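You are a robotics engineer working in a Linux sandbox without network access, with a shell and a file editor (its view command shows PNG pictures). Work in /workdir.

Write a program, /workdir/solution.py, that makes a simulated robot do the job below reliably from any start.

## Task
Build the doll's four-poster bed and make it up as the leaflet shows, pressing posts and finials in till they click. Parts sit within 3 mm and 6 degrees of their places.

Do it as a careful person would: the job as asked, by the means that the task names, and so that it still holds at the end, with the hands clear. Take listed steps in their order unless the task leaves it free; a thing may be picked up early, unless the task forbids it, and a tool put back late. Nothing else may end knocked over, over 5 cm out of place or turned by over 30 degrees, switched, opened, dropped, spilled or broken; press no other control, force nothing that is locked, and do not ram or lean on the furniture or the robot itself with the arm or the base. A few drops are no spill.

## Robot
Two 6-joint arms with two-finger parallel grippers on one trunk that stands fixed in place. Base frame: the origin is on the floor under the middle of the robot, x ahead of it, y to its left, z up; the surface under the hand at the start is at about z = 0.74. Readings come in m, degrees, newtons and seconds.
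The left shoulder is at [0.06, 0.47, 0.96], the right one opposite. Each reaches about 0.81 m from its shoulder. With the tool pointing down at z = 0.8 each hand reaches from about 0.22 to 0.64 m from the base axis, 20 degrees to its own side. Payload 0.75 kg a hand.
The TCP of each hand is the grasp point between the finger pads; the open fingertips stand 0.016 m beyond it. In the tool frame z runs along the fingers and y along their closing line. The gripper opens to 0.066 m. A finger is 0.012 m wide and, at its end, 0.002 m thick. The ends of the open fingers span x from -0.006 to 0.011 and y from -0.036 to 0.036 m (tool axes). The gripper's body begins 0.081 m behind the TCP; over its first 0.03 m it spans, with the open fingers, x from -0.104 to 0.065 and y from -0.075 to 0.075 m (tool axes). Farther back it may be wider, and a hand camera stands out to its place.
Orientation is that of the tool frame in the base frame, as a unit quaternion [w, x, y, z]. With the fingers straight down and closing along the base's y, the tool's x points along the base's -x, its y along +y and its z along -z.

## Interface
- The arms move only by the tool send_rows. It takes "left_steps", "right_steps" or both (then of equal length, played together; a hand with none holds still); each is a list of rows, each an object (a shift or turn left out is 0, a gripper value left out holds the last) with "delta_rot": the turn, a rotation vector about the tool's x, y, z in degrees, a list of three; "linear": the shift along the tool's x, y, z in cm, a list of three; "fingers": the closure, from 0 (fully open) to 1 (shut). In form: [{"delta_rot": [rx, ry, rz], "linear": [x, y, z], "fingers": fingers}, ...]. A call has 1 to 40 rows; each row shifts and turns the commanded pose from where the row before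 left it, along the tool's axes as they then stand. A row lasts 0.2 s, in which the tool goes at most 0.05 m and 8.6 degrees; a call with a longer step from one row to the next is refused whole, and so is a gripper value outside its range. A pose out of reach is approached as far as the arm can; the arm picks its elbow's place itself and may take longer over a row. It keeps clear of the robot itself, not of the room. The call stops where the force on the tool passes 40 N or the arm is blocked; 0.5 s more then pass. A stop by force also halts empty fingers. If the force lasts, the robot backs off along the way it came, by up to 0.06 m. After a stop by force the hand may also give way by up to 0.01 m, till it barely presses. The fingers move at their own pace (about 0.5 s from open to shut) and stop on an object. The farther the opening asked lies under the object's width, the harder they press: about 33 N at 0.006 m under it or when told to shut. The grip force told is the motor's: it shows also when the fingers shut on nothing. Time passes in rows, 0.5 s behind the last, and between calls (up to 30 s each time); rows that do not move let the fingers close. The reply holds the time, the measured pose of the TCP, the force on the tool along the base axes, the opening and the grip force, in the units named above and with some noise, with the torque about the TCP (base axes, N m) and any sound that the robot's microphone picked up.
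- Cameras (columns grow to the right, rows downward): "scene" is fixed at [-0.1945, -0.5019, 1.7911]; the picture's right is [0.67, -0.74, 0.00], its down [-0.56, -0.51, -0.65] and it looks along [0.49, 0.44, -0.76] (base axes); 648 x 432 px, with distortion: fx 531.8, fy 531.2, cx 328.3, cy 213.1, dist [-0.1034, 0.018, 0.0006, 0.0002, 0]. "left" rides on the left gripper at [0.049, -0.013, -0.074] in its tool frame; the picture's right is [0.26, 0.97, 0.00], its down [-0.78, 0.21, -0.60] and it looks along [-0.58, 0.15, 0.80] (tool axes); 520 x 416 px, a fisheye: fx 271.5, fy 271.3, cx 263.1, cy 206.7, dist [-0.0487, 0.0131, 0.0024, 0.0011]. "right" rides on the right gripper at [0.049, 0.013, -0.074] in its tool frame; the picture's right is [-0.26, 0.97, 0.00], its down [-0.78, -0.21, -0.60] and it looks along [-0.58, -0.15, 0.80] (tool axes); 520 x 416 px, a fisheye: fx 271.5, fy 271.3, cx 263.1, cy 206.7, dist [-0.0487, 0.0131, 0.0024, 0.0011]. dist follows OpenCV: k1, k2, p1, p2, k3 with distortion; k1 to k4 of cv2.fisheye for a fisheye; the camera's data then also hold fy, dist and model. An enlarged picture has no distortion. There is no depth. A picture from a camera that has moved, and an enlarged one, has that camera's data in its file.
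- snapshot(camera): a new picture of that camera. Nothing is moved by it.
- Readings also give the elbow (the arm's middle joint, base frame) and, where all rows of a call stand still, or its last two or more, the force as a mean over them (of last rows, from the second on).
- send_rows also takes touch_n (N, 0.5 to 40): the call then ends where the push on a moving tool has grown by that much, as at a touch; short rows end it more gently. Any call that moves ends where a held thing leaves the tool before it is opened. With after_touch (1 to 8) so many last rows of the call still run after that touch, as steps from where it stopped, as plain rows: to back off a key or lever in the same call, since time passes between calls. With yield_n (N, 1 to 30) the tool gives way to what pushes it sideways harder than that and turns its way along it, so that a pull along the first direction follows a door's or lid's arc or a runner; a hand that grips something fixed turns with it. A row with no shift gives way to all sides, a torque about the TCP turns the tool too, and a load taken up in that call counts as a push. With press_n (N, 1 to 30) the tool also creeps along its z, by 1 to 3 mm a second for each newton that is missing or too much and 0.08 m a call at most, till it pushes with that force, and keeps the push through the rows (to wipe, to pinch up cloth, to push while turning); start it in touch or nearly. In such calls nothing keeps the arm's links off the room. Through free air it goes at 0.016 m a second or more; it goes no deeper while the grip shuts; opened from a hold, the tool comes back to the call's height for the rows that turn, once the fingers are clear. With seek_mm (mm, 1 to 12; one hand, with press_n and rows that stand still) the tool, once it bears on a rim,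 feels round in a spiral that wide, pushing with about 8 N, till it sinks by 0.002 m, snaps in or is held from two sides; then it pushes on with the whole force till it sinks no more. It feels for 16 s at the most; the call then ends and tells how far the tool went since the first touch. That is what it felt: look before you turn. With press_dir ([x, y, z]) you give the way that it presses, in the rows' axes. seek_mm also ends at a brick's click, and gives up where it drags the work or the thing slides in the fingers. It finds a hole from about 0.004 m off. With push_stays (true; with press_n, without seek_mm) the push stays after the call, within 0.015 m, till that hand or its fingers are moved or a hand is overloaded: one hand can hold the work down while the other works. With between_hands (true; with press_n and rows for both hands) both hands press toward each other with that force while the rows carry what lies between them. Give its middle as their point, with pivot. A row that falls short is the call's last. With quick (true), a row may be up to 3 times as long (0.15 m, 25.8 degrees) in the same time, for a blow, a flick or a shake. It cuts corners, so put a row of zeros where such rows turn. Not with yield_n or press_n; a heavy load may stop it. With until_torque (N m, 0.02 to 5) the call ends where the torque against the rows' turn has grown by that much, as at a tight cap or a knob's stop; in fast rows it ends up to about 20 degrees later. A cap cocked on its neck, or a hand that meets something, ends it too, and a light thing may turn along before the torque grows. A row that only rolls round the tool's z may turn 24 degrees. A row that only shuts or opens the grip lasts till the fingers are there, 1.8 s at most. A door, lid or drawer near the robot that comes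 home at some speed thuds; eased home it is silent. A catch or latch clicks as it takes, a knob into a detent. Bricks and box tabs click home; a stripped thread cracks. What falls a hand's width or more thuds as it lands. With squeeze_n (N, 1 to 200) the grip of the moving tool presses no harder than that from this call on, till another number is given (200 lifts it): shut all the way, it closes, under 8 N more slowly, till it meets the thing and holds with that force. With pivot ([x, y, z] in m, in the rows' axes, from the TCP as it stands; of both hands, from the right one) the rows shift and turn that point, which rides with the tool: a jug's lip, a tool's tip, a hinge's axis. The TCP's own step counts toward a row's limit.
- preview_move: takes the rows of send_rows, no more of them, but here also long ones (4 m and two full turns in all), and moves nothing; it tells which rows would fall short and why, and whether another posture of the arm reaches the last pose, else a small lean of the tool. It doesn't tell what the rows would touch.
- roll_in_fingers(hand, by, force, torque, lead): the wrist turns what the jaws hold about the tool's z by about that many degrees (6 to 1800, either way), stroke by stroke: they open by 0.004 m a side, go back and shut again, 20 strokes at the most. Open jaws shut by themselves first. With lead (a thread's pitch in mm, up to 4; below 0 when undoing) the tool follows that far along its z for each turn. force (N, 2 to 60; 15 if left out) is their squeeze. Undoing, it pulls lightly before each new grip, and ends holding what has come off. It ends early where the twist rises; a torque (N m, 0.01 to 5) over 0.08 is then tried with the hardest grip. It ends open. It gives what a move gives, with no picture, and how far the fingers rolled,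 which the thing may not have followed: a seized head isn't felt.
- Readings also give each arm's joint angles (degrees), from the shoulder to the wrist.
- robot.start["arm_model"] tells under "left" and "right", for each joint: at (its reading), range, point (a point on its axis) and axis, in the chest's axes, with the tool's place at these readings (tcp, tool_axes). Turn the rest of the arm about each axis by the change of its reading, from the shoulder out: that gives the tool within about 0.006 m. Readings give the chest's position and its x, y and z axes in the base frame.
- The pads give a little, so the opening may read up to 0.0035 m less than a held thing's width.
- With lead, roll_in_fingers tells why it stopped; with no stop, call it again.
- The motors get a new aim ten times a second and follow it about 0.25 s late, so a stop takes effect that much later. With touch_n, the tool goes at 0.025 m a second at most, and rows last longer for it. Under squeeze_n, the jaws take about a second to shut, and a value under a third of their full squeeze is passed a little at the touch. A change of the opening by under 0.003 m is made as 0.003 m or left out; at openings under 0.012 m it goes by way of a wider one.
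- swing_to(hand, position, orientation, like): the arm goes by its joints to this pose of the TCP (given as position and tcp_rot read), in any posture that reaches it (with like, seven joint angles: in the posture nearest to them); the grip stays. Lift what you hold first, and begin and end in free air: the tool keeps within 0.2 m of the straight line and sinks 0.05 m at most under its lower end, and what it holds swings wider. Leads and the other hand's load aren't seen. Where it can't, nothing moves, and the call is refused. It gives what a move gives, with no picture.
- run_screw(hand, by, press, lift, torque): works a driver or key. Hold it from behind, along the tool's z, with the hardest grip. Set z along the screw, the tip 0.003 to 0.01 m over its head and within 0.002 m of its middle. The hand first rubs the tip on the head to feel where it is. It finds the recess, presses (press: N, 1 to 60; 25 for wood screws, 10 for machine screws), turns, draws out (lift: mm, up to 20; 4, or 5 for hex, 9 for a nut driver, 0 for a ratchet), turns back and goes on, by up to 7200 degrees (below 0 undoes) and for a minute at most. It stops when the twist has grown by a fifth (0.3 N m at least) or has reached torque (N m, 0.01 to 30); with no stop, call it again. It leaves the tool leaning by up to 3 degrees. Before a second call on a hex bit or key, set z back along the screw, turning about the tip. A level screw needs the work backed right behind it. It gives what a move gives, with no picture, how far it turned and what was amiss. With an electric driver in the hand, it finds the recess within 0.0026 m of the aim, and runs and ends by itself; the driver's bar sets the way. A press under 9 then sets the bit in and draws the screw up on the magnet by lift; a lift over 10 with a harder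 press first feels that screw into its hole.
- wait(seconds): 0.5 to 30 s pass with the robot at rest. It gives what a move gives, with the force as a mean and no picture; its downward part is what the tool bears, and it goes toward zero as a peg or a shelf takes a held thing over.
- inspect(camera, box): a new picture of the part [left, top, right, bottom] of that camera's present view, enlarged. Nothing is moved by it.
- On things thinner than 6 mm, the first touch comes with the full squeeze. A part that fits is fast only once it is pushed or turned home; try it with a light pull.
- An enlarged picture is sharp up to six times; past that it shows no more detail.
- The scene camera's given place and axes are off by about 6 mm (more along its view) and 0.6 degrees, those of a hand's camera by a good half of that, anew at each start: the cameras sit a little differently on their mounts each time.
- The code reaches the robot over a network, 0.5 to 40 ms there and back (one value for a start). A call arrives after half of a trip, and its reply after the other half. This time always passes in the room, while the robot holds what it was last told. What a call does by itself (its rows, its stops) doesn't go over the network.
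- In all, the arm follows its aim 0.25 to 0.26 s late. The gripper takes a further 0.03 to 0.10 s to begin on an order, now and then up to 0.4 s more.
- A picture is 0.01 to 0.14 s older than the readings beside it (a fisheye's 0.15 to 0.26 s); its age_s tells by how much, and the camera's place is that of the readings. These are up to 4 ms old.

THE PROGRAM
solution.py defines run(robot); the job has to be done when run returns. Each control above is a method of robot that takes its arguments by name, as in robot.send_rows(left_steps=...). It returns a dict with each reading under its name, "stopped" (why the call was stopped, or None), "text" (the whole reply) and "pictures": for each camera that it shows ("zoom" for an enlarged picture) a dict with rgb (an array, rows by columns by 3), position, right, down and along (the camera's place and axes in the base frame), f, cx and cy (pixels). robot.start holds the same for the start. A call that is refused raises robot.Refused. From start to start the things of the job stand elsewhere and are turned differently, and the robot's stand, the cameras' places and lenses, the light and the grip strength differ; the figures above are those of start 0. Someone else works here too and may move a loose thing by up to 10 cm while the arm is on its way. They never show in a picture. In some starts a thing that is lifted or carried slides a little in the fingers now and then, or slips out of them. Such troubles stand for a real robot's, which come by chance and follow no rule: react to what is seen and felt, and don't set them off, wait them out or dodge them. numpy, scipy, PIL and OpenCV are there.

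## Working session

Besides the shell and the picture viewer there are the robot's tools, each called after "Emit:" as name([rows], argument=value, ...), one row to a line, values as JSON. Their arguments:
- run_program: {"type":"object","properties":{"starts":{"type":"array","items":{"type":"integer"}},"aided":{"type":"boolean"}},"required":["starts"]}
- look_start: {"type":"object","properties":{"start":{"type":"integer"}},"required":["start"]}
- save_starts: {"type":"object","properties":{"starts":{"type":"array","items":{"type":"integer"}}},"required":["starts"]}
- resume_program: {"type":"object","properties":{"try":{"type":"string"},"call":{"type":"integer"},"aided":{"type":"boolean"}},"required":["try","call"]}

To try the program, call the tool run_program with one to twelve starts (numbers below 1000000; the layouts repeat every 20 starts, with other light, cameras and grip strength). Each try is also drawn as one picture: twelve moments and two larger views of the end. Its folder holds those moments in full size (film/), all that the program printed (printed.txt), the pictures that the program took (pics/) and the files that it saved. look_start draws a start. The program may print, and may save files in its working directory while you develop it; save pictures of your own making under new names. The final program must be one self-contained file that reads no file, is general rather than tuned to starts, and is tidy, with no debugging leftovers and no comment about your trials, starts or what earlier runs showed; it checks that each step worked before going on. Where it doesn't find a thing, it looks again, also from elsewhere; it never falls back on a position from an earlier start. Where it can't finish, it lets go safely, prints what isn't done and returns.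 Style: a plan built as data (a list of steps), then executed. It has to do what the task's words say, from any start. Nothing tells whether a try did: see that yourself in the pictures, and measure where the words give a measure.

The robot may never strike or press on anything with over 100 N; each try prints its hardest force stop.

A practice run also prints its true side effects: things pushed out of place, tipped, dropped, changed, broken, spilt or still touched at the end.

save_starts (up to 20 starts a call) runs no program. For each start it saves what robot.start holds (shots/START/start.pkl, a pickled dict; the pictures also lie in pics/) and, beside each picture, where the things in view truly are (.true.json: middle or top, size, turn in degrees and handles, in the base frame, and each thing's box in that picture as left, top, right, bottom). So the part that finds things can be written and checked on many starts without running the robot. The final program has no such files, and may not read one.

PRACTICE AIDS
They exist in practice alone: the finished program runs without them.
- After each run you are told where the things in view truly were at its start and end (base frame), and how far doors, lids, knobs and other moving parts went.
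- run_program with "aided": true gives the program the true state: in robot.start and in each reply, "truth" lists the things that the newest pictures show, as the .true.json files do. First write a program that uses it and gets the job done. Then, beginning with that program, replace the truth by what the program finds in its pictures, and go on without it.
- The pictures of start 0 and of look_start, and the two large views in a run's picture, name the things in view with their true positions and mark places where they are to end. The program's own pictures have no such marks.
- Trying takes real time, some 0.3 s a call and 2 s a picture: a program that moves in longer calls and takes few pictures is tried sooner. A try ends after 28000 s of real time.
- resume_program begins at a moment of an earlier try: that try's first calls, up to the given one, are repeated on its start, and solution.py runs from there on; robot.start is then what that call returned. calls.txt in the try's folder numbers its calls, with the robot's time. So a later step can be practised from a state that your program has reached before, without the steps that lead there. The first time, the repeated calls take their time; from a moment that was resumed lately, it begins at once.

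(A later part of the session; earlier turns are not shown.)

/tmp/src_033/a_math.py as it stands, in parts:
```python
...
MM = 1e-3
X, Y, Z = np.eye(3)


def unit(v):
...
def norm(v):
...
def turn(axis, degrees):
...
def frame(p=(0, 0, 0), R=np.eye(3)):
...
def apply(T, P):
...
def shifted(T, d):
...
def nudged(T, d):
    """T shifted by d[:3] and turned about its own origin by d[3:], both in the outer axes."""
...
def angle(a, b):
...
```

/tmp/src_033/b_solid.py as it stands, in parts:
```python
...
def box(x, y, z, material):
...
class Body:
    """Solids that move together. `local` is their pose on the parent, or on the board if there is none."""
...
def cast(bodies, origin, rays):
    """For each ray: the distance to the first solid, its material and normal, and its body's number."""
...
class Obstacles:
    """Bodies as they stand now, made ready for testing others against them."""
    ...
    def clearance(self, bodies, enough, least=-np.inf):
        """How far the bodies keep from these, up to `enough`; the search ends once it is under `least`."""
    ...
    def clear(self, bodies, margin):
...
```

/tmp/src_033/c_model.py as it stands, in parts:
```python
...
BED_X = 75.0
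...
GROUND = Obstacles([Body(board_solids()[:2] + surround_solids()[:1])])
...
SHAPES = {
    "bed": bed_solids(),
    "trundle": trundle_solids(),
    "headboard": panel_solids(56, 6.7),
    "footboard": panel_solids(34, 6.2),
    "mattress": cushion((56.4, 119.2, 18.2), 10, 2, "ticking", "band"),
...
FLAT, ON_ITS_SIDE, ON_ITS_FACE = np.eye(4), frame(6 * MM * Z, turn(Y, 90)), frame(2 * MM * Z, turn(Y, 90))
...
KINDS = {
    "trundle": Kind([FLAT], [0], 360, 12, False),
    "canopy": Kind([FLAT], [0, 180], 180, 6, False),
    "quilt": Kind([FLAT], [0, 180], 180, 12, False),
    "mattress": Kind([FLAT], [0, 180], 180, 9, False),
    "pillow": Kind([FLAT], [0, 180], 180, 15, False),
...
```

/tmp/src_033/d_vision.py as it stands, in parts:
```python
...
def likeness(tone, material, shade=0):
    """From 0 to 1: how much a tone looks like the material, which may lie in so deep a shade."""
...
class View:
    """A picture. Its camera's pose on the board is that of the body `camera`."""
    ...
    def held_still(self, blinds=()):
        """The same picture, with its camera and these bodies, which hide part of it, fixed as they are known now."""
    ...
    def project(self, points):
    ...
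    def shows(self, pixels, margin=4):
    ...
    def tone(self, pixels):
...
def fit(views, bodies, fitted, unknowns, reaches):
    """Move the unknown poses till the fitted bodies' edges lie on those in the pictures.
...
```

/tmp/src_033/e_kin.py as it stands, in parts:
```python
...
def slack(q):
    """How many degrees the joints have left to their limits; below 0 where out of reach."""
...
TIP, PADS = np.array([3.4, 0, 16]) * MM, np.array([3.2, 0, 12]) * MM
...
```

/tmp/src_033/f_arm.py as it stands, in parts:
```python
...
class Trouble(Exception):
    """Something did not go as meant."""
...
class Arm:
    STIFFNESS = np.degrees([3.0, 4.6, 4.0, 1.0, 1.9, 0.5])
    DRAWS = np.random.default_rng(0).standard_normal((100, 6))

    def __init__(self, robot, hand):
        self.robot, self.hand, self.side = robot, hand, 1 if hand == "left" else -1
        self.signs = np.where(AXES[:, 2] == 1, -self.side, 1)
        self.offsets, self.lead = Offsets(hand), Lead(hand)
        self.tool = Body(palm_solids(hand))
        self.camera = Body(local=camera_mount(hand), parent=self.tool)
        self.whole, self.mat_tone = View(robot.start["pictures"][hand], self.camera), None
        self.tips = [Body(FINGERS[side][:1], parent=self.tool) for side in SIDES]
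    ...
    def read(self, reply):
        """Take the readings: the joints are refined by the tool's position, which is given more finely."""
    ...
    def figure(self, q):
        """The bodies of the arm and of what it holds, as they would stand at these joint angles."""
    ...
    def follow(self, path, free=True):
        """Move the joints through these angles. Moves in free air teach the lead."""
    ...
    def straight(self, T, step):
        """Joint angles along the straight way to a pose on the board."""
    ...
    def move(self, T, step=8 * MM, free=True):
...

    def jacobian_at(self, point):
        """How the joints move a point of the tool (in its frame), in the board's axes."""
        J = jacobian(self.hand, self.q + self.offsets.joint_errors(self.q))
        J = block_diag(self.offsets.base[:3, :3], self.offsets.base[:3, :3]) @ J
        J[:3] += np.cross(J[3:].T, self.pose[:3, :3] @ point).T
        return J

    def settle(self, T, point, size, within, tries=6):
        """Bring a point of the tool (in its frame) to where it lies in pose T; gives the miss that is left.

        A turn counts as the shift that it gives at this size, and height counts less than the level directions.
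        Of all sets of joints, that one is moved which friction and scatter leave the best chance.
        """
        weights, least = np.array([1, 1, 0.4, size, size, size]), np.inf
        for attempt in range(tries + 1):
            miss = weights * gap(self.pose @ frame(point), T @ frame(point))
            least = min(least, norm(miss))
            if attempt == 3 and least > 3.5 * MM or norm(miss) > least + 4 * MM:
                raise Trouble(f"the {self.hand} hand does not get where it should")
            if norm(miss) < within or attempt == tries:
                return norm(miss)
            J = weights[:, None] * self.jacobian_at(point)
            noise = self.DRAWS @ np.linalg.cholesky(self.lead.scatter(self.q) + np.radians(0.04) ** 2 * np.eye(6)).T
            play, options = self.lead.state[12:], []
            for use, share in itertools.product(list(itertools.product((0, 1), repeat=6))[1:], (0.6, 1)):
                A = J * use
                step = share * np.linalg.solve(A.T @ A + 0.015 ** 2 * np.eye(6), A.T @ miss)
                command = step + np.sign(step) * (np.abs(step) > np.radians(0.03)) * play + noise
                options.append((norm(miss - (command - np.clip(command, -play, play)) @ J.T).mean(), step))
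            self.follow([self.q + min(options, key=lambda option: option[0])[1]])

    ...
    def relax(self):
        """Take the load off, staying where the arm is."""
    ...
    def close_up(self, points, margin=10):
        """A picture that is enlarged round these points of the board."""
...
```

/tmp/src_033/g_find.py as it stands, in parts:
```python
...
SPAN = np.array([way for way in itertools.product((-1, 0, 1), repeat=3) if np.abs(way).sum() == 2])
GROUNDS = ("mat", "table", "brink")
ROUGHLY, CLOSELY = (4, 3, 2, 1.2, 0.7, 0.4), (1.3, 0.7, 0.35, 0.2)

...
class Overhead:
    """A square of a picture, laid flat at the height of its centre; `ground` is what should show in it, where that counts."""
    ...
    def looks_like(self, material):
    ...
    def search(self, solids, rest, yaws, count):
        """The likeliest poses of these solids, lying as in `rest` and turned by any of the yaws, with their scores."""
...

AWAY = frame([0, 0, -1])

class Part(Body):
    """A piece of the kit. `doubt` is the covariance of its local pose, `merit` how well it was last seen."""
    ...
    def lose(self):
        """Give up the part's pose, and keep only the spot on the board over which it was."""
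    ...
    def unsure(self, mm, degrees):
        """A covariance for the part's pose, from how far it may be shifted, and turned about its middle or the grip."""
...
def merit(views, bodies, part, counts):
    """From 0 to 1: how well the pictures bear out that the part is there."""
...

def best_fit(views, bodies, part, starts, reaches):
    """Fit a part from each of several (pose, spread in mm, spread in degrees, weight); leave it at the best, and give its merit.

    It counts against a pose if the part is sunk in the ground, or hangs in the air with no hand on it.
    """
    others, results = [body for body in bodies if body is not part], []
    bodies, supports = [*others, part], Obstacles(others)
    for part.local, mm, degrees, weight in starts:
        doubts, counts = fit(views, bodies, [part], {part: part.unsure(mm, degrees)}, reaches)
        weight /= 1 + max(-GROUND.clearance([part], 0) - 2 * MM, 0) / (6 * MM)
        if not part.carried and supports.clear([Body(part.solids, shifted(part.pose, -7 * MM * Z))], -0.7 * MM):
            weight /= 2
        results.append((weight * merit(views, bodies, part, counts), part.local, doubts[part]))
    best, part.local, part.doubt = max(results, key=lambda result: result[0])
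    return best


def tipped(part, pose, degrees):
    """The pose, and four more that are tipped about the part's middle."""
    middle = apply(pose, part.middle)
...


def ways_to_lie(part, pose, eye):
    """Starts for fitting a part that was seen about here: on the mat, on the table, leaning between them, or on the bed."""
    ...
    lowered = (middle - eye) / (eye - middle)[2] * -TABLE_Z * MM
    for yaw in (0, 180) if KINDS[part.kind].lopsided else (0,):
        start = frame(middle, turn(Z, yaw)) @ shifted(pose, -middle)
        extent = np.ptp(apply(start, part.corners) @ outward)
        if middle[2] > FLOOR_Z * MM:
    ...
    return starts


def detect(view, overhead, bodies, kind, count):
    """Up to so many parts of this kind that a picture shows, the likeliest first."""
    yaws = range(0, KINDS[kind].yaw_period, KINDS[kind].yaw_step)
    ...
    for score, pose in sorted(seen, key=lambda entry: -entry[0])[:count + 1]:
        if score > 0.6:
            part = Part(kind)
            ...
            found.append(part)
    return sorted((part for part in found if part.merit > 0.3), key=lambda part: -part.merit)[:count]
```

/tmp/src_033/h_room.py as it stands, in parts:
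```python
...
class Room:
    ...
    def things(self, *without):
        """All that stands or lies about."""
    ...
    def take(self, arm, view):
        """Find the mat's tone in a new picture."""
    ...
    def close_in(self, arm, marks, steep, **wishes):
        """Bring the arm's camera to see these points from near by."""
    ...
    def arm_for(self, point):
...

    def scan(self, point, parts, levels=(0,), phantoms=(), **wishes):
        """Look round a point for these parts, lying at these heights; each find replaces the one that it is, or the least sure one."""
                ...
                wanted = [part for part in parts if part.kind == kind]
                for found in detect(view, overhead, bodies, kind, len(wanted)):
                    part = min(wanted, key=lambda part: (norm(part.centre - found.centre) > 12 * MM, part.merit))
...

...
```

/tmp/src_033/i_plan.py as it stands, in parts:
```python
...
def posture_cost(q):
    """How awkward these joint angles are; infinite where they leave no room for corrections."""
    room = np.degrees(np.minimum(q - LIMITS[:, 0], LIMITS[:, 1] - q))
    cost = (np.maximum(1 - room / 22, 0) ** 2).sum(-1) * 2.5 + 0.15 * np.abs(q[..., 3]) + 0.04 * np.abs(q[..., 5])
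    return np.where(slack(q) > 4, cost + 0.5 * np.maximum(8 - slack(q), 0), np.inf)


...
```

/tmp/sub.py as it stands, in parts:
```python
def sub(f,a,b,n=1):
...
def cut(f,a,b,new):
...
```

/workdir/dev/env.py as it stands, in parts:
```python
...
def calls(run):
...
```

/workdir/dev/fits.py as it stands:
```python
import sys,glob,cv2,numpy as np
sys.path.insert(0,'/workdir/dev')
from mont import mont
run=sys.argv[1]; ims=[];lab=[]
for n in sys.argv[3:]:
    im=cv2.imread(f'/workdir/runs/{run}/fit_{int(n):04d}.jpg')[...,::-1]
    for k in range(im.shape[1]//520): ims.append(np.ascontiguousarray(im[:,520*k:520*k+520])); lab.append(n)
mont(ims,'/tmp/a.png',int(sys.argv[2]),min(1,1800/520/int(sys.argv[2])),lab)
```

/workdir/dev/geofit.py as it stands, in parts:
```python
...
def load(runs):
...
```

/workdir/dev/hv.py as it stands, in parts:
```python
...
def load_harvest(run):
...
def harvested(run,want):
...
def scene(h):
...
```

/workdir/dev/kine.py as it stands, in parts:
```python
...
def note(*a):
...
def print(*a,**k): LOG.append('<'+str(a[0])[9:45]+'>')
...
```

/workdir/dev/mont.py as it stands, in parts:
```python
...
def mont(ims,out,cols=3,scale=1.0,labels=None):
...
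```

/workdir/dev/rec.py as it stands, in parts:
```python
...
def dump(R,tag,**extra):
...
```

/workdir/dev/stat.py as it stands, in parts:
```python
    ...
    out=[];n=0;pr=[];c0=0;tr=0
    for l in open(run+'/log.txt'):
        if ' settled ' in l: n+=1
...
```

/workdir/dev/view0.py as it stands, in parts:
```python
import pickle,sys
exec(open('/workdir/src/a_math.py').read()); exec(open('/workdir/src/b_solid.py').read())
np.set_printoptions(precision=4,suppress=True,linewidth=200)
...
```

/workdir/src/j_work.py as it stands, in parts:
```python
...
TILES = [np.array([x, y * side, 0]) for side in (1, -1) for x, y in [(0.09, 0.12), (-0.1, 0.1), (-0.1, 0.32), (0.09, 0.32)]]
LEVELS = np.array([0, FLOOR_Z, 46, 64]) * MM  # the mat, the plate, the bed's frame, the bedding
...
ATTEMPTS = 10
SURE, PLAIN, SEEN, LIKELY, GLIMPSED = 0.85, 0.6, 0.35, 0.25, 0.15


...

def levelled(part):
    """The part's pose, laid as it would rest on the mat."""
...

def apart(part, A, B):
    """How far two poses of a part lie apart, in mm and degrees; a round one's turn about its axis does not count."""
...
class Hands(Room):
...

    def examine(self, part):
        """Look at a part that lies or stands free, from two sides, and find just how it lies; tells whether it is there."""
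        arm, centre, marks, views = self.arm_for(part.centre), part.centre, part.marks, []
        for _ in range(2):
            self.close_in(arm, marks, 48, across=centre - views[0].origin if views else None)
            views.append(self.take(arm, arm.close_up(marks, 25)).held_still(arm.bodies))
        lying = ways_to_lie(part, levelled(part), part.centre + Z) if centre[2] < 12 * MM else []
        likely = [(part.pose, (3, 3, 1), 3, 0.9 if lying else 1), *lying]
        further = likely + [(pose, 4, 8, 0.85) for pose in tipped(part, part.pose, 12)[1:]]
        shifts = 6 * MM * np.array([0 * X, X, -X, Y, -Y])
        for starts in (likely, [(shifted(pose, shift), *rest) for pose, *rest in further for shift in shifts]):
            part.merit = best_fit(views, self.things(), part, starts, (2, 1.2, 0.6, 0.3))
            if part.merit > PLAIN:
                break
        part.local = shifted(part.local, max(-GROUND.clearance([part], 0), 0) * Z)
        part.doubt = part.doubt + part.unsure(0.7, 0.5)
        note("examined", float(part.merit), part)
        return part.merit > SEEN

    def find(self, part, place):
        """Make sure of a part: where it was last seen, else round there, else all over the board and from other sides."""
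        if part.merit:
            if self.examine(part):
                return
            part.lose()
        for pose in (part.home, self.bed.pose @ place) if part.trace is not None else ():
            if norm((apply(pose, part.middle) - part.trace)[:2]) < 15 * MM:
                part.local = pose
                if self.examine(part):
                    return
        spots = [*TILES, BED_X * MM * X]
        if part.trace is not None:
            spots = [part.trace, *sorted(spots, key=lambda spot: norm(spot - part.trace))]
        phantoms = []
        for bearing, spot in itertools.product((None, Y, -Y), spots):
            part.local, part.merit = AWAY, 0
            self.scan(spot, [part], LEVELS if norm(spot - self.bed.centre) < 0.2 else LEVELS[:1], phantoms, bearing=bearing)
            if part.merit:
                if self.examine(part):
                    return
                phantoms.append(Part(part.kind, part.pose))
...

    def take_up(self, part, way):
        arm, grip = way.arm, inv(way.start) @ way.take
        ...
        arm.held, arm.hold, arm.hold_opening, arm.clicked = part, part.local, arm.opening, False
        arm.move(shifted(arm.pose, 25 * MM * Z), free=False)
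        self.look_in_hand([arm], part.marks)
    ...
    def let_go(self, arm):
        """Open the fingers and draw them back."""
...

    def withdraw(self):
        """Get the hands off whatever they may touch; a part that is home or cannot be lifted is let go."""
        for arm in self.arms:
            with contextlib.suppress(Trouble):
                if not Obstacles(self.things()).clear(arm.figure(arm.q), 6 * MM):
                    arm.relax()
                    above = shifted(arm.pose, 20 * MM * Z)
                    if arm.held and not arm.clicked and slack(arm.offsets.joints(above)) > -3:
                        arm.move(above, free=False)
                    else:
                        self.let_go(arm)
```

```bash
cd /workdir; export OMP_NUM_THREADS=1 OPENBLAS_NUM_THREADS=1; cat > /tmp/t2.py <<'EOF'
exec(open('/workdir/dev/hv.py').read())
run='033_start85'; L=calls(run); ims=[];lab=[]
for h in load_harvest(run):
    if h['part'] is None and (266<=h['n']<=330 or h['n']<36):
        d=h['views'][0]; v=View(next(iter(L[d['call']][2]['pictures'].values())),Body(local=d['cam'])); v.mat=d['mat']
        px=v.project(np.array([.131,.335,.018]))
        if not v.shows(px,30): continue
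        h['part']=0; h['tag']='x'; B,_=scene(h); B=[b for b in B if getattr(b,'kind','')!='mattress']
        o=Overhead(v,B,np.array([.09,.32,0]),.17)
        r=o.search(SHAPES['mattress'],FLAT,range(0,180,9),2)
        print(h['n'],[(round(float(s),2),(p[:3,3]*1e3).round()) for s,p in r], 'mat',v.mat.round(2),'tone',v.tone(px[None,None])[0,0].round(2))
        if len(ims)<8:
            ims.append(cv2.resize(v.rgb.astype(np.uint8),(500,368))); lab.append(str(h['n']))
            ims.append(cv2.resize((np.dstack([o.looks_like('ticking'),o.striped,likeness(o.tone,'ticking')])*255).astype(np.uint8),(500,368))); lab.append('lk')
mont(ims,'/tmp/a.png',4,1,lab)
EOF
python3 /tmp/t2.py
```

```text
13 [(0.72, array([ 14., 260.,   0.])), (0.71, array([  3., 226.,   0.]))] mat [-0.06 -0.04  5.09] tone [ 0.05  0.06 -0.17]
15 [(0.23, array([  1., 254.,   0.])), (0.19, array([ 20., 229.,   0.]))] mat [-0.06 -0.04  5.07] tone [ 0.13  0.05 -1.49]
17 [(0.29, array([119., 330.,   0.])), (0.2, array([-10., 239.,   0.]))] mat [-0.06 -0.04  4.85] tone [0.06 0.05 0.43]
19 [(0.48, array([131., 335.,   0.])), (0.18, array([  7., 264.,   0.]))] mat [-0.06 -0.04  5.02] tone [0.06 0.06 0.18]
271 [(0.2, array([ 21., 255.,   0.])), (0.16, array([124., 326.,   0.]))] mat [-0.06 -0.04  5.06] tone [ 0.05  0.08 -0.73]
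273 [(0.22, array([  3., 254.,   0.])), (0.19, array([ 20., 230.,   0.]))] mat [-0.06 -0.04  5.13] tone [ 0.09  0.06 -1.54]
275 [(0.28, array([117., 330.,   0.])), (0.18, array([ -7., 239.,  -0.]))] mat [-0.06 -0.04  4.91] tone [0.06 0.04 0.38]
277 [(0.48, array([131., 335.,   0.])), (0.2, array([ 18., 261.,   0.]))] mat [-0.06 -0.04  5.04] tone [0.06 0.06 0.15]
292 [(0.31, array([133., 336.,   0.])), (0.19, array([  7., 228.,   0.]))] mat [-0.06 -0.04  4.99] tone [0.05 0.05 0.39]
294 [(0.26, array([  4., 250.,   0.])), (0.22, array([121., 317.,   0.]))] mat [-0.06 -0.04  5.11] tone [0.05 0.04 0.4 ]
296 [(0.2, array([  7., 263.,   0.])), (0.19, array([ 24., 225.,   0.]))] mat [-0.06 -0.04  5.06] tone [0.06 0.05 0.32]
298 [(0.46, array([132., 335.,   0.])), (0.2, array([ 19., 261.,   0.]))] mat [-0.06 -0.04  4.98] tone [0.06 0.06 0.13]
303 [(0.36, array([154., 304.,   0.])), (0.1, array([209., 238.,   0.]))] mat [-0.1  -0.07  5.01] tone [ 0.03  0.02 -0.93]
309 [(0.46, array([126., 309.,   0.])), (0.28, array([ 19., 238.,   0.]))] mat [-0.1  -0.07  5.04] tone [0.04 0.05 0.37]
312 [(0.22, array([ 20., 254.,   0.])), (0.16, array([ 66., 306.,   0.]))] mat [-0.06 -0.04  5.04] tone [0.06 0.05 0.23]
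316 [(0.34, array([121., 344.,   0.])), (0.21, array([109., 391.,   0.]))] mat [-0.06 -0.04  5.12] tone [0.05 0.04 0.34]
318 [(0.57, array([130., 337.,   0.])), (0.2, array([ 19., 264.,   0.]))] mat [-0.06 -0.04  5.16] tone [0.05 0.06 0.14]
```

View /tmp/a.png

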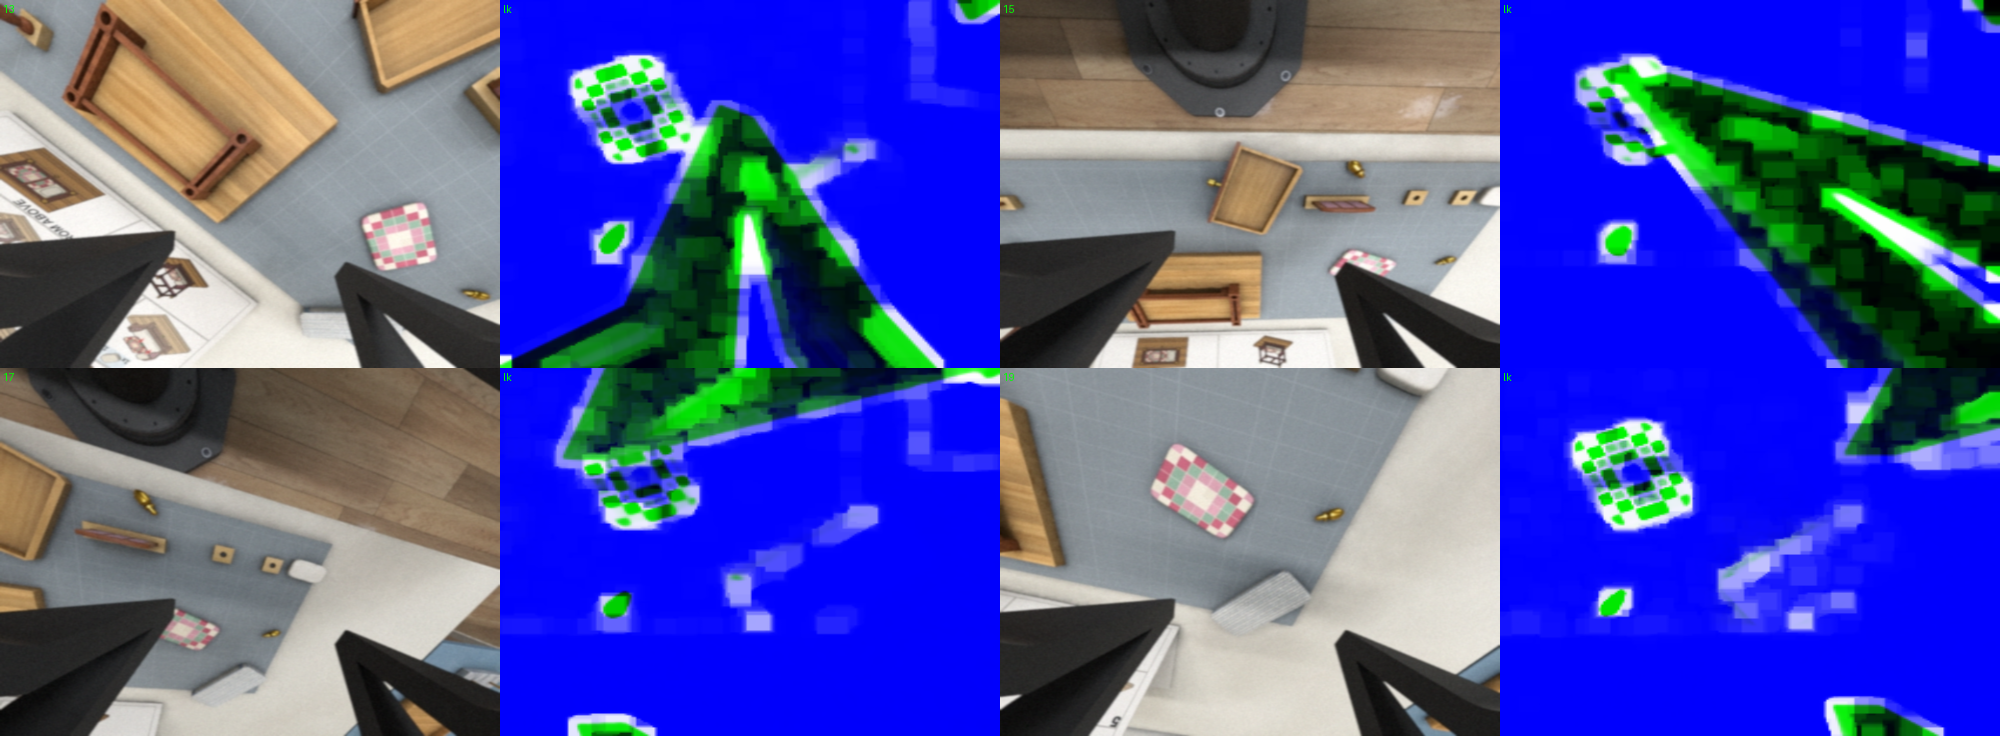

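```bash
cd /workdir; for r in runs/03[0-3]_*; do grep -B1 -H "TROUBLE.*\(has slid\|slipped\|does not show in\)" $r/log.txt | grep -v "^--" | sed 's/runs\///; s/\/log.txt//' | cut -c1-150; done; cat > /tmp/t3.py <<'EOF'
import glob,re,numpy as np,collections
D=collections.defaultdict(list)
for f in glob.glob('/workdir/runs/03[1-3]_*/log.txt'):
    prev=''
    for l in open(f):
        m=re.search(r'in hand ([\d.]+)(mm)? (\w+)@',l)
        if m: D[m[3]+('/1' if 'gripped' in prev else '/2')].append(float(m[1])/(1000 if m[2] else 1))
        prev=l
for k in sorted(D): print(k,len(D[k]),np.percentile(D[k],[0,2,5,10,25,50]).round(2))
EOF
python3 /tmp/t3.py
```

```text
031_start18-[177 329] in hand 0.34 footboard@[-106.1 -183.    45. ] yaw-178.7 tilt17.7 (true [-110 -186   43] -1 1) bed@[53.6 -0.5 25. ] yaw0.1 tilt0.
031_start18:[177 329] TROUBLE the footboard has slid in the fingers
031_start18-[183 346] in hand 0.45 footboard@[ 76.  -70.7  80.4] yaw-91.4 tilt17.5 (true [ 77 -73  78] 88 18) bed@[53.7 -0.4 25. ] yaw0.1 tilt0.0 (tru
031_start18:[183 346] TROUBLE the footboard has slid in the fingers
031_start4-  [212 370.1] stopped in row 15 (left hand): the held thing left the tool; the commanded pose is now the measured one
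031_start4:[213 371] TROUBLE the mattress has slipped out of the fingers
031_start8-  [540 888.3] stopped in row 33 (right hand): the held thing left the tool; the commanded pose is now the measured one
031_start8:[540 888] TROUBLE the post has slipped out of the fingers
032_start62-[319 499] in hand 0.78 pillow@[-57.2 332.8  32.1] yaw99.6 tilt0.7 (true [-57 333  31] -81 0) bed@[54.   0.6 25. ] yaw0.2 tilt0.0 (true [54
032_start62:[319 499] TROUBLE the pillow has slid in the fingers
032_start66-[830 1419] in hand 43.2mm canopy@[ 70.8  -1.1 158. ] yaw-0.6 tilt3.8 (true [ 70 -14 191] 0 46) bed@[54.2 -0.8 25. ] yaw-0.2 tilt0.0
032_start66:[830 1419] TROUBLE the canopy does not show in the fingers
032_start66-  [833 1442.8] stops so far: 1, the hardest at 44 N
032_start66:[833 1443] TROUBLE the canopy has slipped out of the fingers
032_start77-[305 496] in hand 0.59 quilt@[ 77.3 -22.8  76.1] yaw-179.5 tilt0.7 (true [ 77 -23  76] 1 0) bed@[54.8 -0.5 25. ] yaw0.3 tilt0.0 (true [55 
032_start77:[305 496] TROUBLE the quilt has slid in the fingers
033_start90-  [472 926.8] heard: thud | stopped in row 9 (right hand): the held thing left the tool; the commanded pose is now the measured one
033_start90:[472 927] TROUBLE the post has slipped out of the fingers
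033_start93-[535 906] in hand 0.68 post@[114.3  70.5 115. ] yaw43.9 tilt2.1 (true [115  71 115] 76 2) bed@[53.8 -0.4 25. ] yaw0.1 tilt0.0 (true [54  0
033_start93:[535 906] TROUBLE the post has slid in the fingers
033_start98-[940 1565] in hand 0.31 finial@[-169.9 -391.5   20. ] yaw12.4 tilt57.9 (true [-169 -391   23] 129 94) bed@[54.  1. 25.] yaw-0.3 tilt0.0 (t
033_start98:[940 1565] TROUBLE the finial has slid in the fingers
033_start98-[948 1594] in hand 0.40 finial@[ 36.3 -69.9 186.2] yaw-17.3 tilt23.2 (true [ 37 -68 186] 231 37) bed@[54.3  1.7 25. ] yaw-0.3 tilt0.0 (tru
033_start98:[948 1594] TROUBLE the finial has slid in the fingers
033_start98-  [957 1611.8] heard: thud | stopped in row 2 (right hand): the held thing left the tool; the commanded pose is now the measured one
033_start98:[957 1612] TROUBLE the finial has slipped out of the fingers
canopy/1 28 [0.39 0.43 0.47 0.49 0.53 0.58]
canopy/2 30 [0.04 0.04 0.25 0.54 0.6  0.62]
finial/1 109 [0.31 0.59 0.6  0.61 0.66 0.7 ]
finial/2 110 [0.37 0.63 0.65 0.67 0.72 0.76]
footboard/1 30 [0.34 0.51 0.68 0.73 0.75 0.77]
footboard/2 31 [0.41 0.43 0.58 0.74 0.79 0.84]
headboard/1 32 [0.64 0.66 0.7  0.76 0.81 0.86]
headboard/2 32 [0.68 0.7  0.71 0.72 0.78 0.87]
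mattress/1 41 [0.53 0.57 0.6  0.64 0.76 0.86]
mattress/2 41 [0.47 0.47 0.53 0.61 0.71 0.78]
pillow/1 45 [0.42 0.56 0.6  0.68 0.74 0.79]
pillow/2 45 [0.48 0.5  0.57 0.59 0.63 0.68]
post/1 120 [0.17 0.24 0.32 0.41 0.57 0.6 ]
post/2 123 [0.53 0.55 0.6  0.62 0.68 0.79]
quilt/1 36 [0.44 0.45 0.47 0.47 0.5  0.53]
quilt/2 37 [0.46 0.47 0.49 0.52 0.54 0.58]
trundle/1 30 [0.46 0.47 0.47 0.5  0.55 0.6 ]
trundle/2 30 [0.5  0.53 0.55 0.59 0.69 0.78]grep: runs/030_start20/log.txt: No such file or directory
grep: runs/030_start24/log.txt: No such file or directory
grep: runs/030_start26/log.txt: No such file or directory
grep: runs/030_start30/log.txt: No such file or directory
grep: runs/030_start33/log.txt: No such file or directory
grep: runs/030_start54/log.txt: No such file or directory
```

```bash
cd /workdir; cat > /tmp/t4.py <<'EOF'
import glob,re,numpy as np,collections,pickle,os
rows=[]
for d in sorted(glob.glob('/workdir/runs/03[1-3]_*')):
    J={}
    f=open(d+'/calls.pkl','rb'); n=0
    while True:
        try: name,k,r=pickle.load(f)
        except EOFError: break
        if isinstance(r,dict):
            if name=='send_rows':
                h='left' if 'left_steps' in k else 'right'; J[n]=(h,r[h+'_joint angles'])
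            n+=1
    kind='';last=None
    for l in open(d+'/log.txt'):
        m=re.search(r'in hand \S+ (\w+)@',l)
        if m: kind=m[1]
        m=re.match(r'\[(\d+) \d+\] (settled|gripped|over top) ([\d.]+)mm',l)
        if m:
            n=int(m[1])
            while n not in J: n-=1
            rows.append((d[-11:],m[2],kind,float(m[3]),*J[n][1]))
pickle.dump(rows,open('/tmp/rows.pkl','wb'))
for what in ('settled','gripped','over top'):
    R=np.array([r[3:] for r in rows if r[1]==what])
    for name,col,edges in (('elbow',4,[0,26,30,34,38,45,55,70,100,180]),('shoulder',2,[-90,30,50,58,62,65,68,80]),('pitch',6,[0,15,20,30,60,100,130])):
        print(what,name,' | '.join(f"<{b}: n{len(x)} {np.median(x):.1f}/{np.percentile(x,90):.1f}" for a,b in zip(edges,edges[1:]) for x in [R[(R[:,col]>=a)&(R[:,col]<b),0]] if len(x)))
EOF
python3 /tmp/t4.py
```

```text
settled elbow <26: n1 2.8/2.8 | <30: n3 1.0/1.2 | <34: n4 0.7/0.9 | <38: n30 0.8/1.9 | <45: n78 0.6/1.3 | <55: n139 0.6/1.3 | <70: n158 0.6/1.1 | <100: n76 0.5/0.7 | <180: n3 0.5/0.6
settled shoulder <50: n197 0.5/0.9 | <58: n187 0.6/1.3 | <62: n78 0.6/1.5 | <65: n26 0.6/1.5 | <68: n3 1.1/2.5 | <80: n1 1.0/1.0
settled pitch <20: n1 2.1/2.1 | <30: n40 0.6/1.4 | <60: n325 0.6/1.2 | <100: n126 0.6/1.3
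gripped elbow <30: n1 0.9/0.9 | <38: n1 0.5/0.5 | <45: n3 0.8/1.5 | <55: n15 0.8/1.0 | <70: n104 0.6/1.0 | <100: n236 0.6/0.9 | <180: n115 0.7/0.9
gripped shoulder <30: n66 0.7/0.9 | <50: n287 0.6/1.0 | <58: n102 0.6/0.9 | <62: n14 0.8/1.3 | <65: n1 0.8/0.8 | <68: n5 0.8/1.4
gripped pitch <20: n1 0.6/0.6 | <30: n32 0.6/1.0 | <60: n258 0.6/1.0 | <100: n183 0.6/1.0 | <130: n1 0.9/0.9
over top elbow <45: n5 0.9/1.2 | <55: n8 1.1/1.3 | <70: n123 0.8/1.2 | <100: n56 0.8/1.2
over top shoulder <50: n149 0.8/1.2 | <58: n39 0.7/1.2 | <62: n3 1.1/1.2 | <65: n1 0.5/0.5
over top pitch <30: n16 1.1/1.3 | <60: n95 0.8/1.2 | <100: n81 0.7/1.2
```

```bash
cd /workdir; python3 dev/fits.py 033_start85 4 1012 1028 1051 1093 2>&1 | tail -3
```

```text
(no output)
```

View /tmp/a.png

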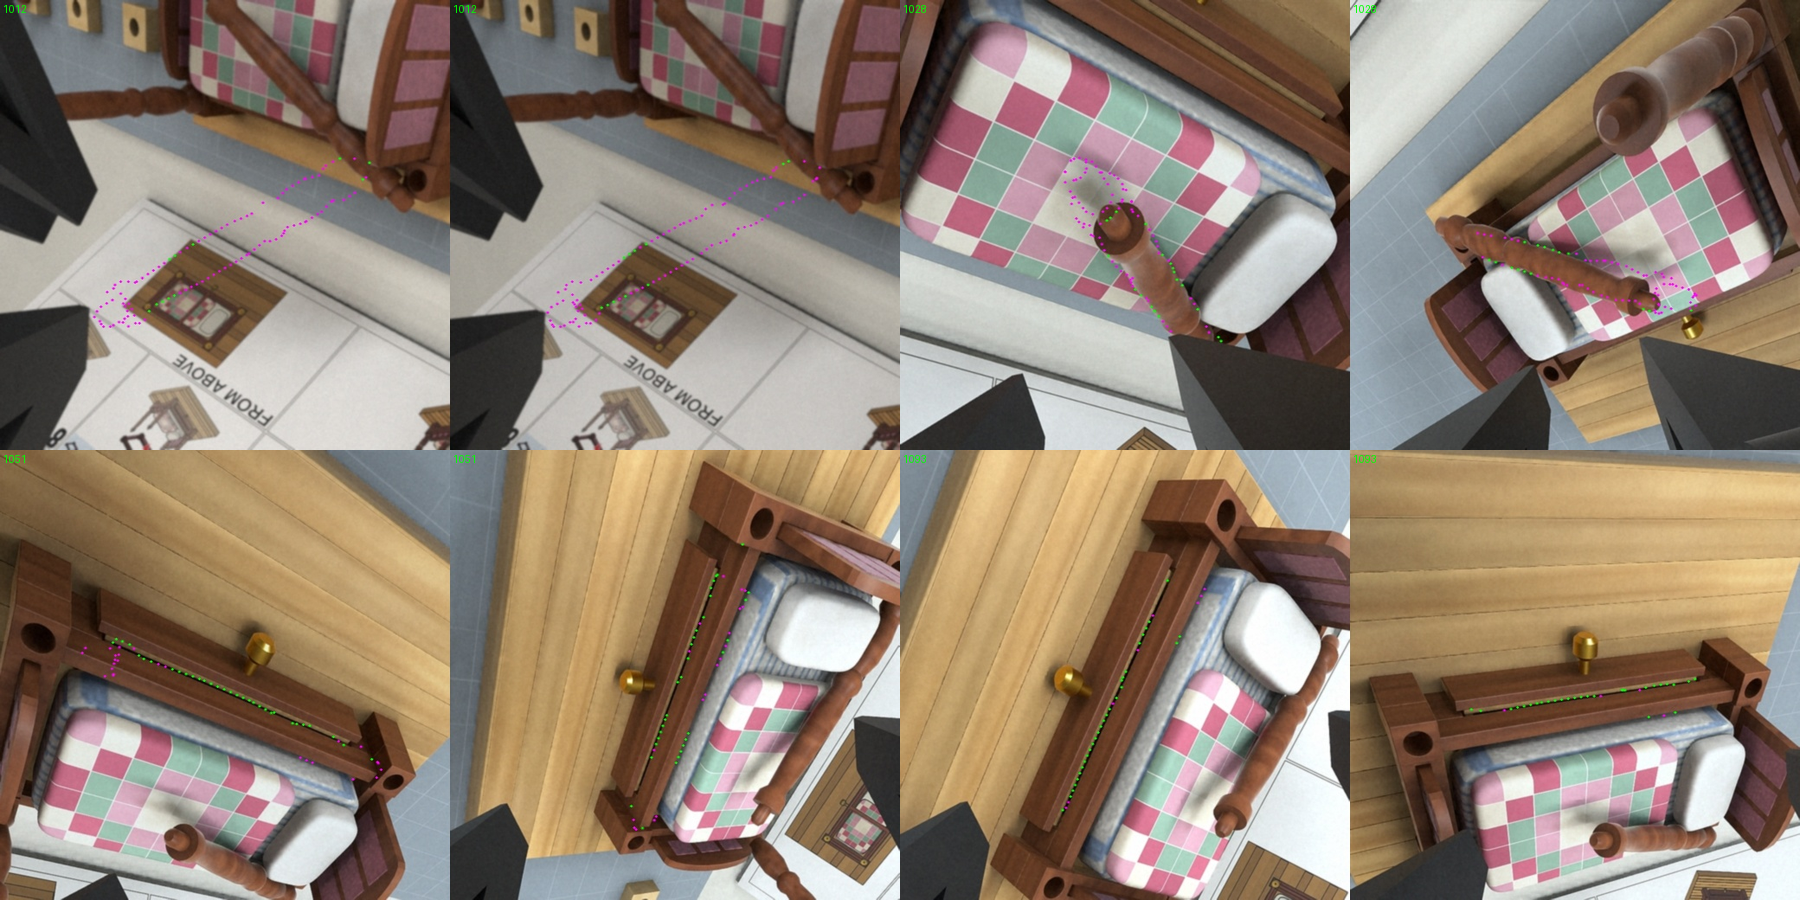

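```bash
cd /workdir; cat > /tmp/e.py <<'EOF'
exec(open('/tmp/sub.py').read())
# 1 lift
sub('src/f_arm.py','''    def jacobian_at(self, point):''','''    def rise(self, height):
        """Lift the hand straight up or, where the arm is stretched too far for that, by the shoulder alone."""
        try:
            path = self.straight(shifted(self.pose, height * Z), 8 * MM)
        except Trouble:
            path = [self.q - np.eye(6)[1] * height / norm(self.jacobian_at(TIP)[:3, 1])]
        self.follow(path, free=False)

    def jacobian_at(self, point):''')
cut('src/j_work.py','    def withdraw(self):',None,'''    def withdraw(self):
        """Get the hands off whatever they may touch; a part that has clicked home is let go."""
        for arm in self.arms:
            with contextlib.suppress(Trouble):
                if not Obstacles(self.things()).clear(arm.figure(arm.q), 6 * MM):
                    arm.relax()
                    if arm.held and not arm.clicked:
                        arm.rise(20 * MM)
                    else:
                        self.let_go(arm)
''')
sub('src/j_work.py','arm.move(shifted(arm.pose, 25 * MM * Z), free=False)','arm.rise(25 * MM)')
# 2 elbow
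sub('src/i_plan.py','''    """How awkward these joint angles are; infinite where they leave no room for corrections."""''','''    """How awkward these joint angles are, a straight elbow most of all; infinite where they leave no room for corrections."""''')
sub('src/i_plan.py','''    return np.where(slack(q) > 4, cost + 0.5 * np.maximum(8 - slack(q), 0), np.inf)''','''    cost += 0.5 * np.maximum(8 - slack(q), 0) + 0.3 * np.maximum(40 - np.degrees(q[..., 2]), 0)
    return np.where(slack(q) > 4, cost, np.inf)''')
# 3 hunches
sub('src/g_find.py','''def detect(view, overhead, bodies, kind, count):
    """Up to so many parts of this kind that a picture shows, the likeliest first."""''','''def detect(view, overhead, bodies, kind, count, least):
    """Up to so many parts of this kind that a picture shows with at least that merit, the likeliest first."""''')
sub('src/g_find.py','if score > 0.6:','if score > 0.15 + 1.5 * least:')
sub('src/g_find.py','if part.merit > 0.3), key','if part.merit > least), key')
sub('src/h_room.py','def scan(self, point, parts, levels=(0,), phantoms=(), **wishes):','def scan(self, point, parts, least=0.3, levels=(0,), phantoms=(), **wishes):')
sub('src/h_room.py','kind, len(wanted)):','kind, len(wanted), least):')
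cut('src/j_work.py','    def examine(self, part):','    def take_up(self','''    def examine(self, part):
        """Look at a part that lies or stands free, from two sides, and find just how it lies; tells whether it is there."""
        arm, centre, marks, views = self.arm_for(part.centre), part.centre, part.marks, []
        for _ in range(2):
            self.close_in(arm, marks, 48, across=centre - views[0].origin if views else None)
            views.append(self.take(arm, arm.close_up(marks, 25)).held_still(arm.bodies))
        part.merit = pin_down(views, self.things(), part)
        note("examined", float(part.merit), part)
        return part.merit > SEEN

    def sightings(self, part, place):
        """Poses in which a lost part may lie: where it came from or was going, then what shows round there and all over the board.

        Faint finds wait till the whole board has been seen; then it is looked over from other sides.
        """
        spots, phantoms = [*TILES, BED_X * MM * X], []
        if part.trace is not None:
            yield from (pose for pose in (part.home, self.bed.pose @ place) if norm((apply(pose, part.middle) - part.trace)[:2]) < 15 * MM)
            spots = [part.trace, *sorted(spots, key=lambda spot: norm(spot - part.trace))]
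        for bearing in (None, Y, -Y):
            finds = [Part(part.kind) for _ in spots]
            for spot, found in zip(spots, finds):
                self.scan(spot, [found], 0.1, LEVELS if norm(spot - self.bed.centre) < 0.2 else LEVELS[:1], phantoms, bearing=bearing)
                if found.merit > 0.3:
                    phantoms.append(found)
                    yield found.pose
            for found in sorted((found for found in finds if 0 < found.merit <= 0.3), key=lambda found: -found.merit)[:3]:
                yield found.pose

    def find(self, part, place):
        """Make sure of a part where it was last seen, or else search for it."""
        if part.merit:
            if self.examine(part):
                return
            part.lose()
        for part.local in self.sightings(part, place):
            if self.examine(part):
                return
            part.local, part.merit = AWAY, 0
        raise Trouble(f"the {part.kind} is nowhere to be seen")

''')
# 5, 6
sub('src/g_find.py','''    It counts against a pose if the part is sunk in the ground, or hangs in the air with no hand on it.
''','''    It counts against a pose if the part is sunk in the ground or, with no hand on it, hangs in the air
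    or could be mistaken for the dark wood behind it.
''')
sub('src/g_find.py','''        if not part.carried and supports.clear([Body(part.solids, shifted(part.pose, -7 * MM * Z))], -0.7 * MM):
            weight /= 2
''','''        if not part.carried:
            weight /= 2 if supports.clear([Body(part.solids, shifted(part.pose, -7 * MM * Z))], -0.7 * MM) else 1
            weight *= min(2 - 2 * camouflage(views, others, part), 1)
''')
sub('src/g_find.py','''def best_fit(views''','''def camouflage(views, others, part):
    """The share of a part that is of dark wood, and lines up with other dark wood in the pictures."""
    points = np.concatenate([solid.wire for solid in part.solids])[::7]
    dark = np.concatenate([np.full(len(solid.wire), solid.material in DARK_WOOD) for solid in part.solids])[::7]
    return np.mean([dark & np.isin(cast(others, view.origin, unit(apply(part.pose, points) - view.origin))[1], DARK_WOOD) for view in views])


def best_fit(views''')
sub('src/g_find.py','GROUNDS = ("mat", "table", "brink")','GROUNDS, DARK_WOOD = ("mat", "table", "brink"), ("mahogany", "panel")')
sub('src/g_find.py','''def ways_to_lie(part''','''def either_way(part, pose):
    """The pose and, if the part's ends differ, the same with the ends swapped."""
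    middle = apply(pose, part.middle)
    return [frame(middle, turn(Z, yaw)) @ shifted(pose, -middle) for yaw in ((0, 180) if KINDS[part.kind].lopsided else (0,))]


def ways_to_lie(part''')
sub('src/g_find.py','''    for yaw in (0, 180) if KINDS[part.kind].lopsided else (0,):
        start = frame(middle, turn(Z, yaw)) @ shifted(pose, -middle)
''','''    for start in either_way(part, pose):
''')
s=open('/workdir/src/j_work.py').read(); i=s.index('def levelled'); j=s.index('def apart'); lev=s[i:j]
open('/workdir/src/j_work.py','w').write(s[:i]+s[j:])
sub('src/g_find.py','def detect(view',lev+'''def pin_down(views, bodies, part):
    """Fit a free part that is known roughly to close pictures of it, casting about more widely while it fits poorly; gives its merit."""
    high, reaches = part.centre[2] > 12 * MM, (2, 1.2, 0.6, 0.3)
    lying = [] if high else ways_to_lie(part, levelled(part), part.centre + Z)
    starts = [(part.pose, (3, 3, 1), 3, 0.9 if lying else 1), *lying]
    seen = best_fit(views, bodies, part, starts, reaches)
    shifts = 6 * MM * np.r_[[0 * X], np.eye(3)[:2 + high], -np.eye(3)[:2 + high]]
    for pose in (starts[0][0], None)[:1 + high]:
        if seen < PLAIN:
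            around = either_way(part, part.pose if pose is None else pose)[:1 + high]
            starts = starts + [(tip, 4, 8, 0.85) for start in around for tip in tipped(part, start, 15)]
            wider = [(shifted(start, shift), *rest) for start, *rest in starts for shift in shifts]
            seen, starts = best_fit(views, bodies, part, [(part.pose, 1, 1, 0.85), *wider], reaches), []
    part.local = shifted(part.local, max(-GROUND.clearance([part], 0), 0) * Z)
    part.doubt = part.doubt + part.unsure(0.7, 0.5)
    return seen


def detect(view''')
sub('src/j_work.py','SURE, PLAIN, SEEN, LIKELY, GLIMPSED = 0.85, 0.6, 0.35, 0.25, 0.15\n','')
sub('src/g_find.py','ROUGHLY, CLOSELY =','SURE, PLAIN, CLEAR, SEEN, LIKELY, GLIMPSED = 0.85, 0.6, 0.48, 0.35, 0.25, 0.15\nROUGHLY, CLOSELY =')
EOF
python3 /tmp/e.py; export OMP_NUM_THREADS=1 OPENBLAS_NUM_THREADS=1; cat > /tmp/t5.py <<'EOF'
exec(open('/workdir/dev/hv.py').read())
H=load_harvest('033_start85'); last={}
for h,V in harvested('033_start85',lambda tag,kind: tag=='examine' and kind=='post'):
    last[h['n']]=(h,V)
for n,(h,V) in last.items():
    B,p=scene(h); t=time.time(); c0=p.centre; m=pin_down(V,B,p)
    print(n,(c0*1e3).round(1),'->',round(m,2),(p.centre*1e3).round(1),round(angle(p.pose[:3,2],Z)),'camo',round(camouflage(V,[b for b in B if b is not p],p),2),round(time.time()-t,1))
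EOF
python3 /tmp/t5.py
```

```text
906 [  95.1 -164.9   59.3] -> 0.88 [  95.1 -164.9   59.3] 0 camo 0.04 0.3
967 [  94.9 -222.7   59.2] -> 0.76 [  94.9 -222.7   59.4] 0 camo 0.0 0.3
1012 [111.7  68.1 150. ] -> 0.09 [106.   67.2 144.2] 40 camo 0.04 35.6
1018 [108.7  67.   98.4] -> 0.14 [108.8  60.9  98. ] 14 camo 0.33 42.8
1028 [83.5 13.9 73.9] -> 0.29 [87.  20.  72.9] 108 camo 0.13 45.7
1051 [34.8  1.6 49.4] -> 0.2 [41.1  2.2 39.4] 88 camo 0.81 41.5
1057 [37.7  8.4 45.7] -> 0.36 [43.1  2.8 42.5] 99 camo 0.58 40.5
1063 [39.8  9.3 42.7] -> 0.49 [42.4 13.9 37.2] 80 camo 0.61 42.1
1069 [39.9  8.7 42.8] -> 0.29 [46.9 11.7 39.9] 81 camo 0.51 38.9
1075 [41.   2.3 42.8] -> 0.56 [46.6  1.7 32.5] 88 camo 0.48 40.0
1081 [42.4  2.6 39.9] -> 0.27 [49.3  3.7 33.2] 78 camo 0.59 40.2
1087 [42.   2.  39.9] -> 0.35 [49.3  3.8 35.2] 102 camo 0.53 40.2
1093 [41.9  1.9 39.6] -> 0.22 [48.4  3.9 36.4] 105 camo 0.64 41.2
1099 [41.7  2.3 39.3] -> 0.28 [43.6  0.6 33.8] 93 camo 0.75 40.5
```

```bash
cd /workdir; cat > /tmp/e.py <<'EOF'
exec(open('/tmp/sub.py').read())
cut('src/g_find.py','def pin_down(','def detect(view','''def pin_down(views, bodies, part):
    """Fit a free part that is known roughly to close pictures of it, casting about more widely while it fits poorly; gives its merit."""
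    high, reaches = part.centre[2] > 12 * MM, (2, 1.2, 0.6, 0.3)
    lying = [] if high else ways_to_lie(part, levelled(part), part.centre + Z)
    likely = [(part.pose, (3, 3, 1), 3, 0.9 if lying else 1), *lying]
    further = likely + [(pose, 4, 8, 0.85) for pose in tipped(part, part.pose, 12)[1:]]
    seen = best_fit(views, bodies, part, likely, reaches)
    if seen < PLAIN:
        starts = [(shifted(pose, 6 * MM * way), *rest) for pose, *rest in further for way in (0 * X, X, -X, Y, -Y)]
        seen = best_fit(views, bodies, part, starts, reaches, seen)
    for draws in DRAWS[:24].reshape(3, -1, 6) * np.repeat([5 * MM, 0.12], 3):
        if high and seen < CLEAR:
            starts = [(nudged(pose @ frame(part.middle), draw) @ frame(-part.middle), 4, 8, 0.85)
                      for pose in either_way(part, part.pose) for draw in draws]
            seen = best_fit(views, bodies, part, starts, reaches, seen)
    part.local = shifted(part.local, max(-GROUND.clearance([part], 0), 0) * Z)
    part.doubt = part.doubt + part.unsure(0.7, 0.5)
    return seen


''')
cut('src/g_find.py','def either_way(','def ways_to_lie(','''def either_way(part, pose):
    """The pose and, if the part's ends differ, the same with the ends swapped."""
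    swapped = pose @ frame(part.middle, turn(X, 180)) @ frame(-part.middle)
    return [pose, swapped] if KINDS[part.kind].lopsided else [pose]


''')
cut('src/g_find.py','def best_fit(','def tipped(','''def plausibility(views, others, part):
    """From 0 to 1; it counts against a pose if the part is sunk in the ground or in something else, or if,
    with no hand on it, it hangs in the air or could be mistaken for the dark wood behind it.
    """
    weight = 1 / (1 + max(-GROUND.clearance([part], 0) - 2 * MM, 0) / (6 * MM))
    if part.carried:
        return weight
    supports = Obstacles(others)
    hanging = supports.clear([Body(part.solids, shifted(part.pose, -7 * MM * Z))], -0.7 * MM)
    buried = not supports.clear([Body([SPECK], frame(part.centre))], 0)
    return weight / (1 + hanging + 3 * buried) * min(2 - 2 * camouflage(views, others, part), 1)


def best_fit(views, bodies, part, starts, reaches, to_beat=0):
    """Fit a part from each of several (pose, spread in mm, spread in degrees, weight); leave it at the best, and give its merit."""
    others, results = [body for body in bodies if body is not part], [(to_beat, part.local, part.doubt)]
    for part.local, mm, degrees, weight in starts:
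        doubts, counts = fit(views, [*others, part], [part], {part: part.unsure(mm, degrees)}, reaches)
        seen = weight * merit(views, [*others, part], part, counts)
        if seen > max(result[0] for result in results):
            results.append((seen * plausibility(views, others, part), part.local, doubts[part]))
    best, part.local, part.doubt = max(results, key=lambda result: result[0])
    return best


''')
sub('src/g_find.py','AWAY = frame([0, 0, -1])','AWAY, SPECK = frame([0, 0, -1]), box(*[(-0.1, 0.1)] * 3, "")')
sub('src/f_arm.py','    DRAWS = np.random.default_rng(0).standard_normal((100, 6))\n','')
sub('src/f_arm.py','self.DRAWS @','DRAWS @')
sub('src/a_math.py','X, Y, Z = np.eye(3)\n','X, Y, Z = np.eye(3)\nDRAWS = np.random.default_rng(0).standard_normal((100, 6))\n')
EOF
python3 /tmp/e.py; export OMP_NUM_THREADS=1 OPENBLAS_NUM_THREADS=1; python3 /tmp/t5.py
```

```text
906 [  95.1 -164.9   59.3] -> 0.88 [  95.1 -164.9   59.3] 0 camo 0.04 0.2
967 [  94.9 -222.7   59.2] -> 0.76 [  94.9 -222.7   59.4] 0 camo 0.0 0.2
1012 [111.7  68.1 150. ] -> 0.07 [110.6  65.2 151.6] 22 camo 0.02 18.0
1018 [108.7  67.   98.4] -> 0.14 [108.6  66.5  98.5] 0 camo 0.27 20.9
1028 [83.5 13.9 73.9] -> 0.67 [88.7 22.5 71.7] 72 camo 0.14 12.6
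1051 [34.8  1.6 49.4] -> 0.18 [41.  -0.1 51.6] 99 camo 0.45 19.8
1057 [37.7  8.4 45.7] -> 0.33 [30.9 11.3 35.5] 91 camo 0.56 19.2
1063 [39.8  9.3 42.7] -> 0.47 [45.2 17.7 35.4] 86 camo 0.55 19.4
1069 [39.9  8.7 42.8] -> 0.15 [36.   2.8 49.4] 87 camo 0.82 19.0
1075 [41.   2.3 42.8] -> 0.25 [22.7  8.9 37.4] 88 camo 0.23 18.3
1081 [42.4  2.6 39.9] -> 0.21 [26.  -6.8 42.6] 82 camo 0.66 19.5
1087 [42.   2.  39.9] -> 0.21 [45.5 11.8 39.6] 83 camo 0.77 19.2
1093 [41.9  1.9 39.6] -> 0.18 [27.5 -3.1 41.3] 82 camo 0.79 18.7
1099 [41.7  2.3 39.3] -> 0.19 [30.8  2.4 36.9] 85 camo 0.78 18.2
```

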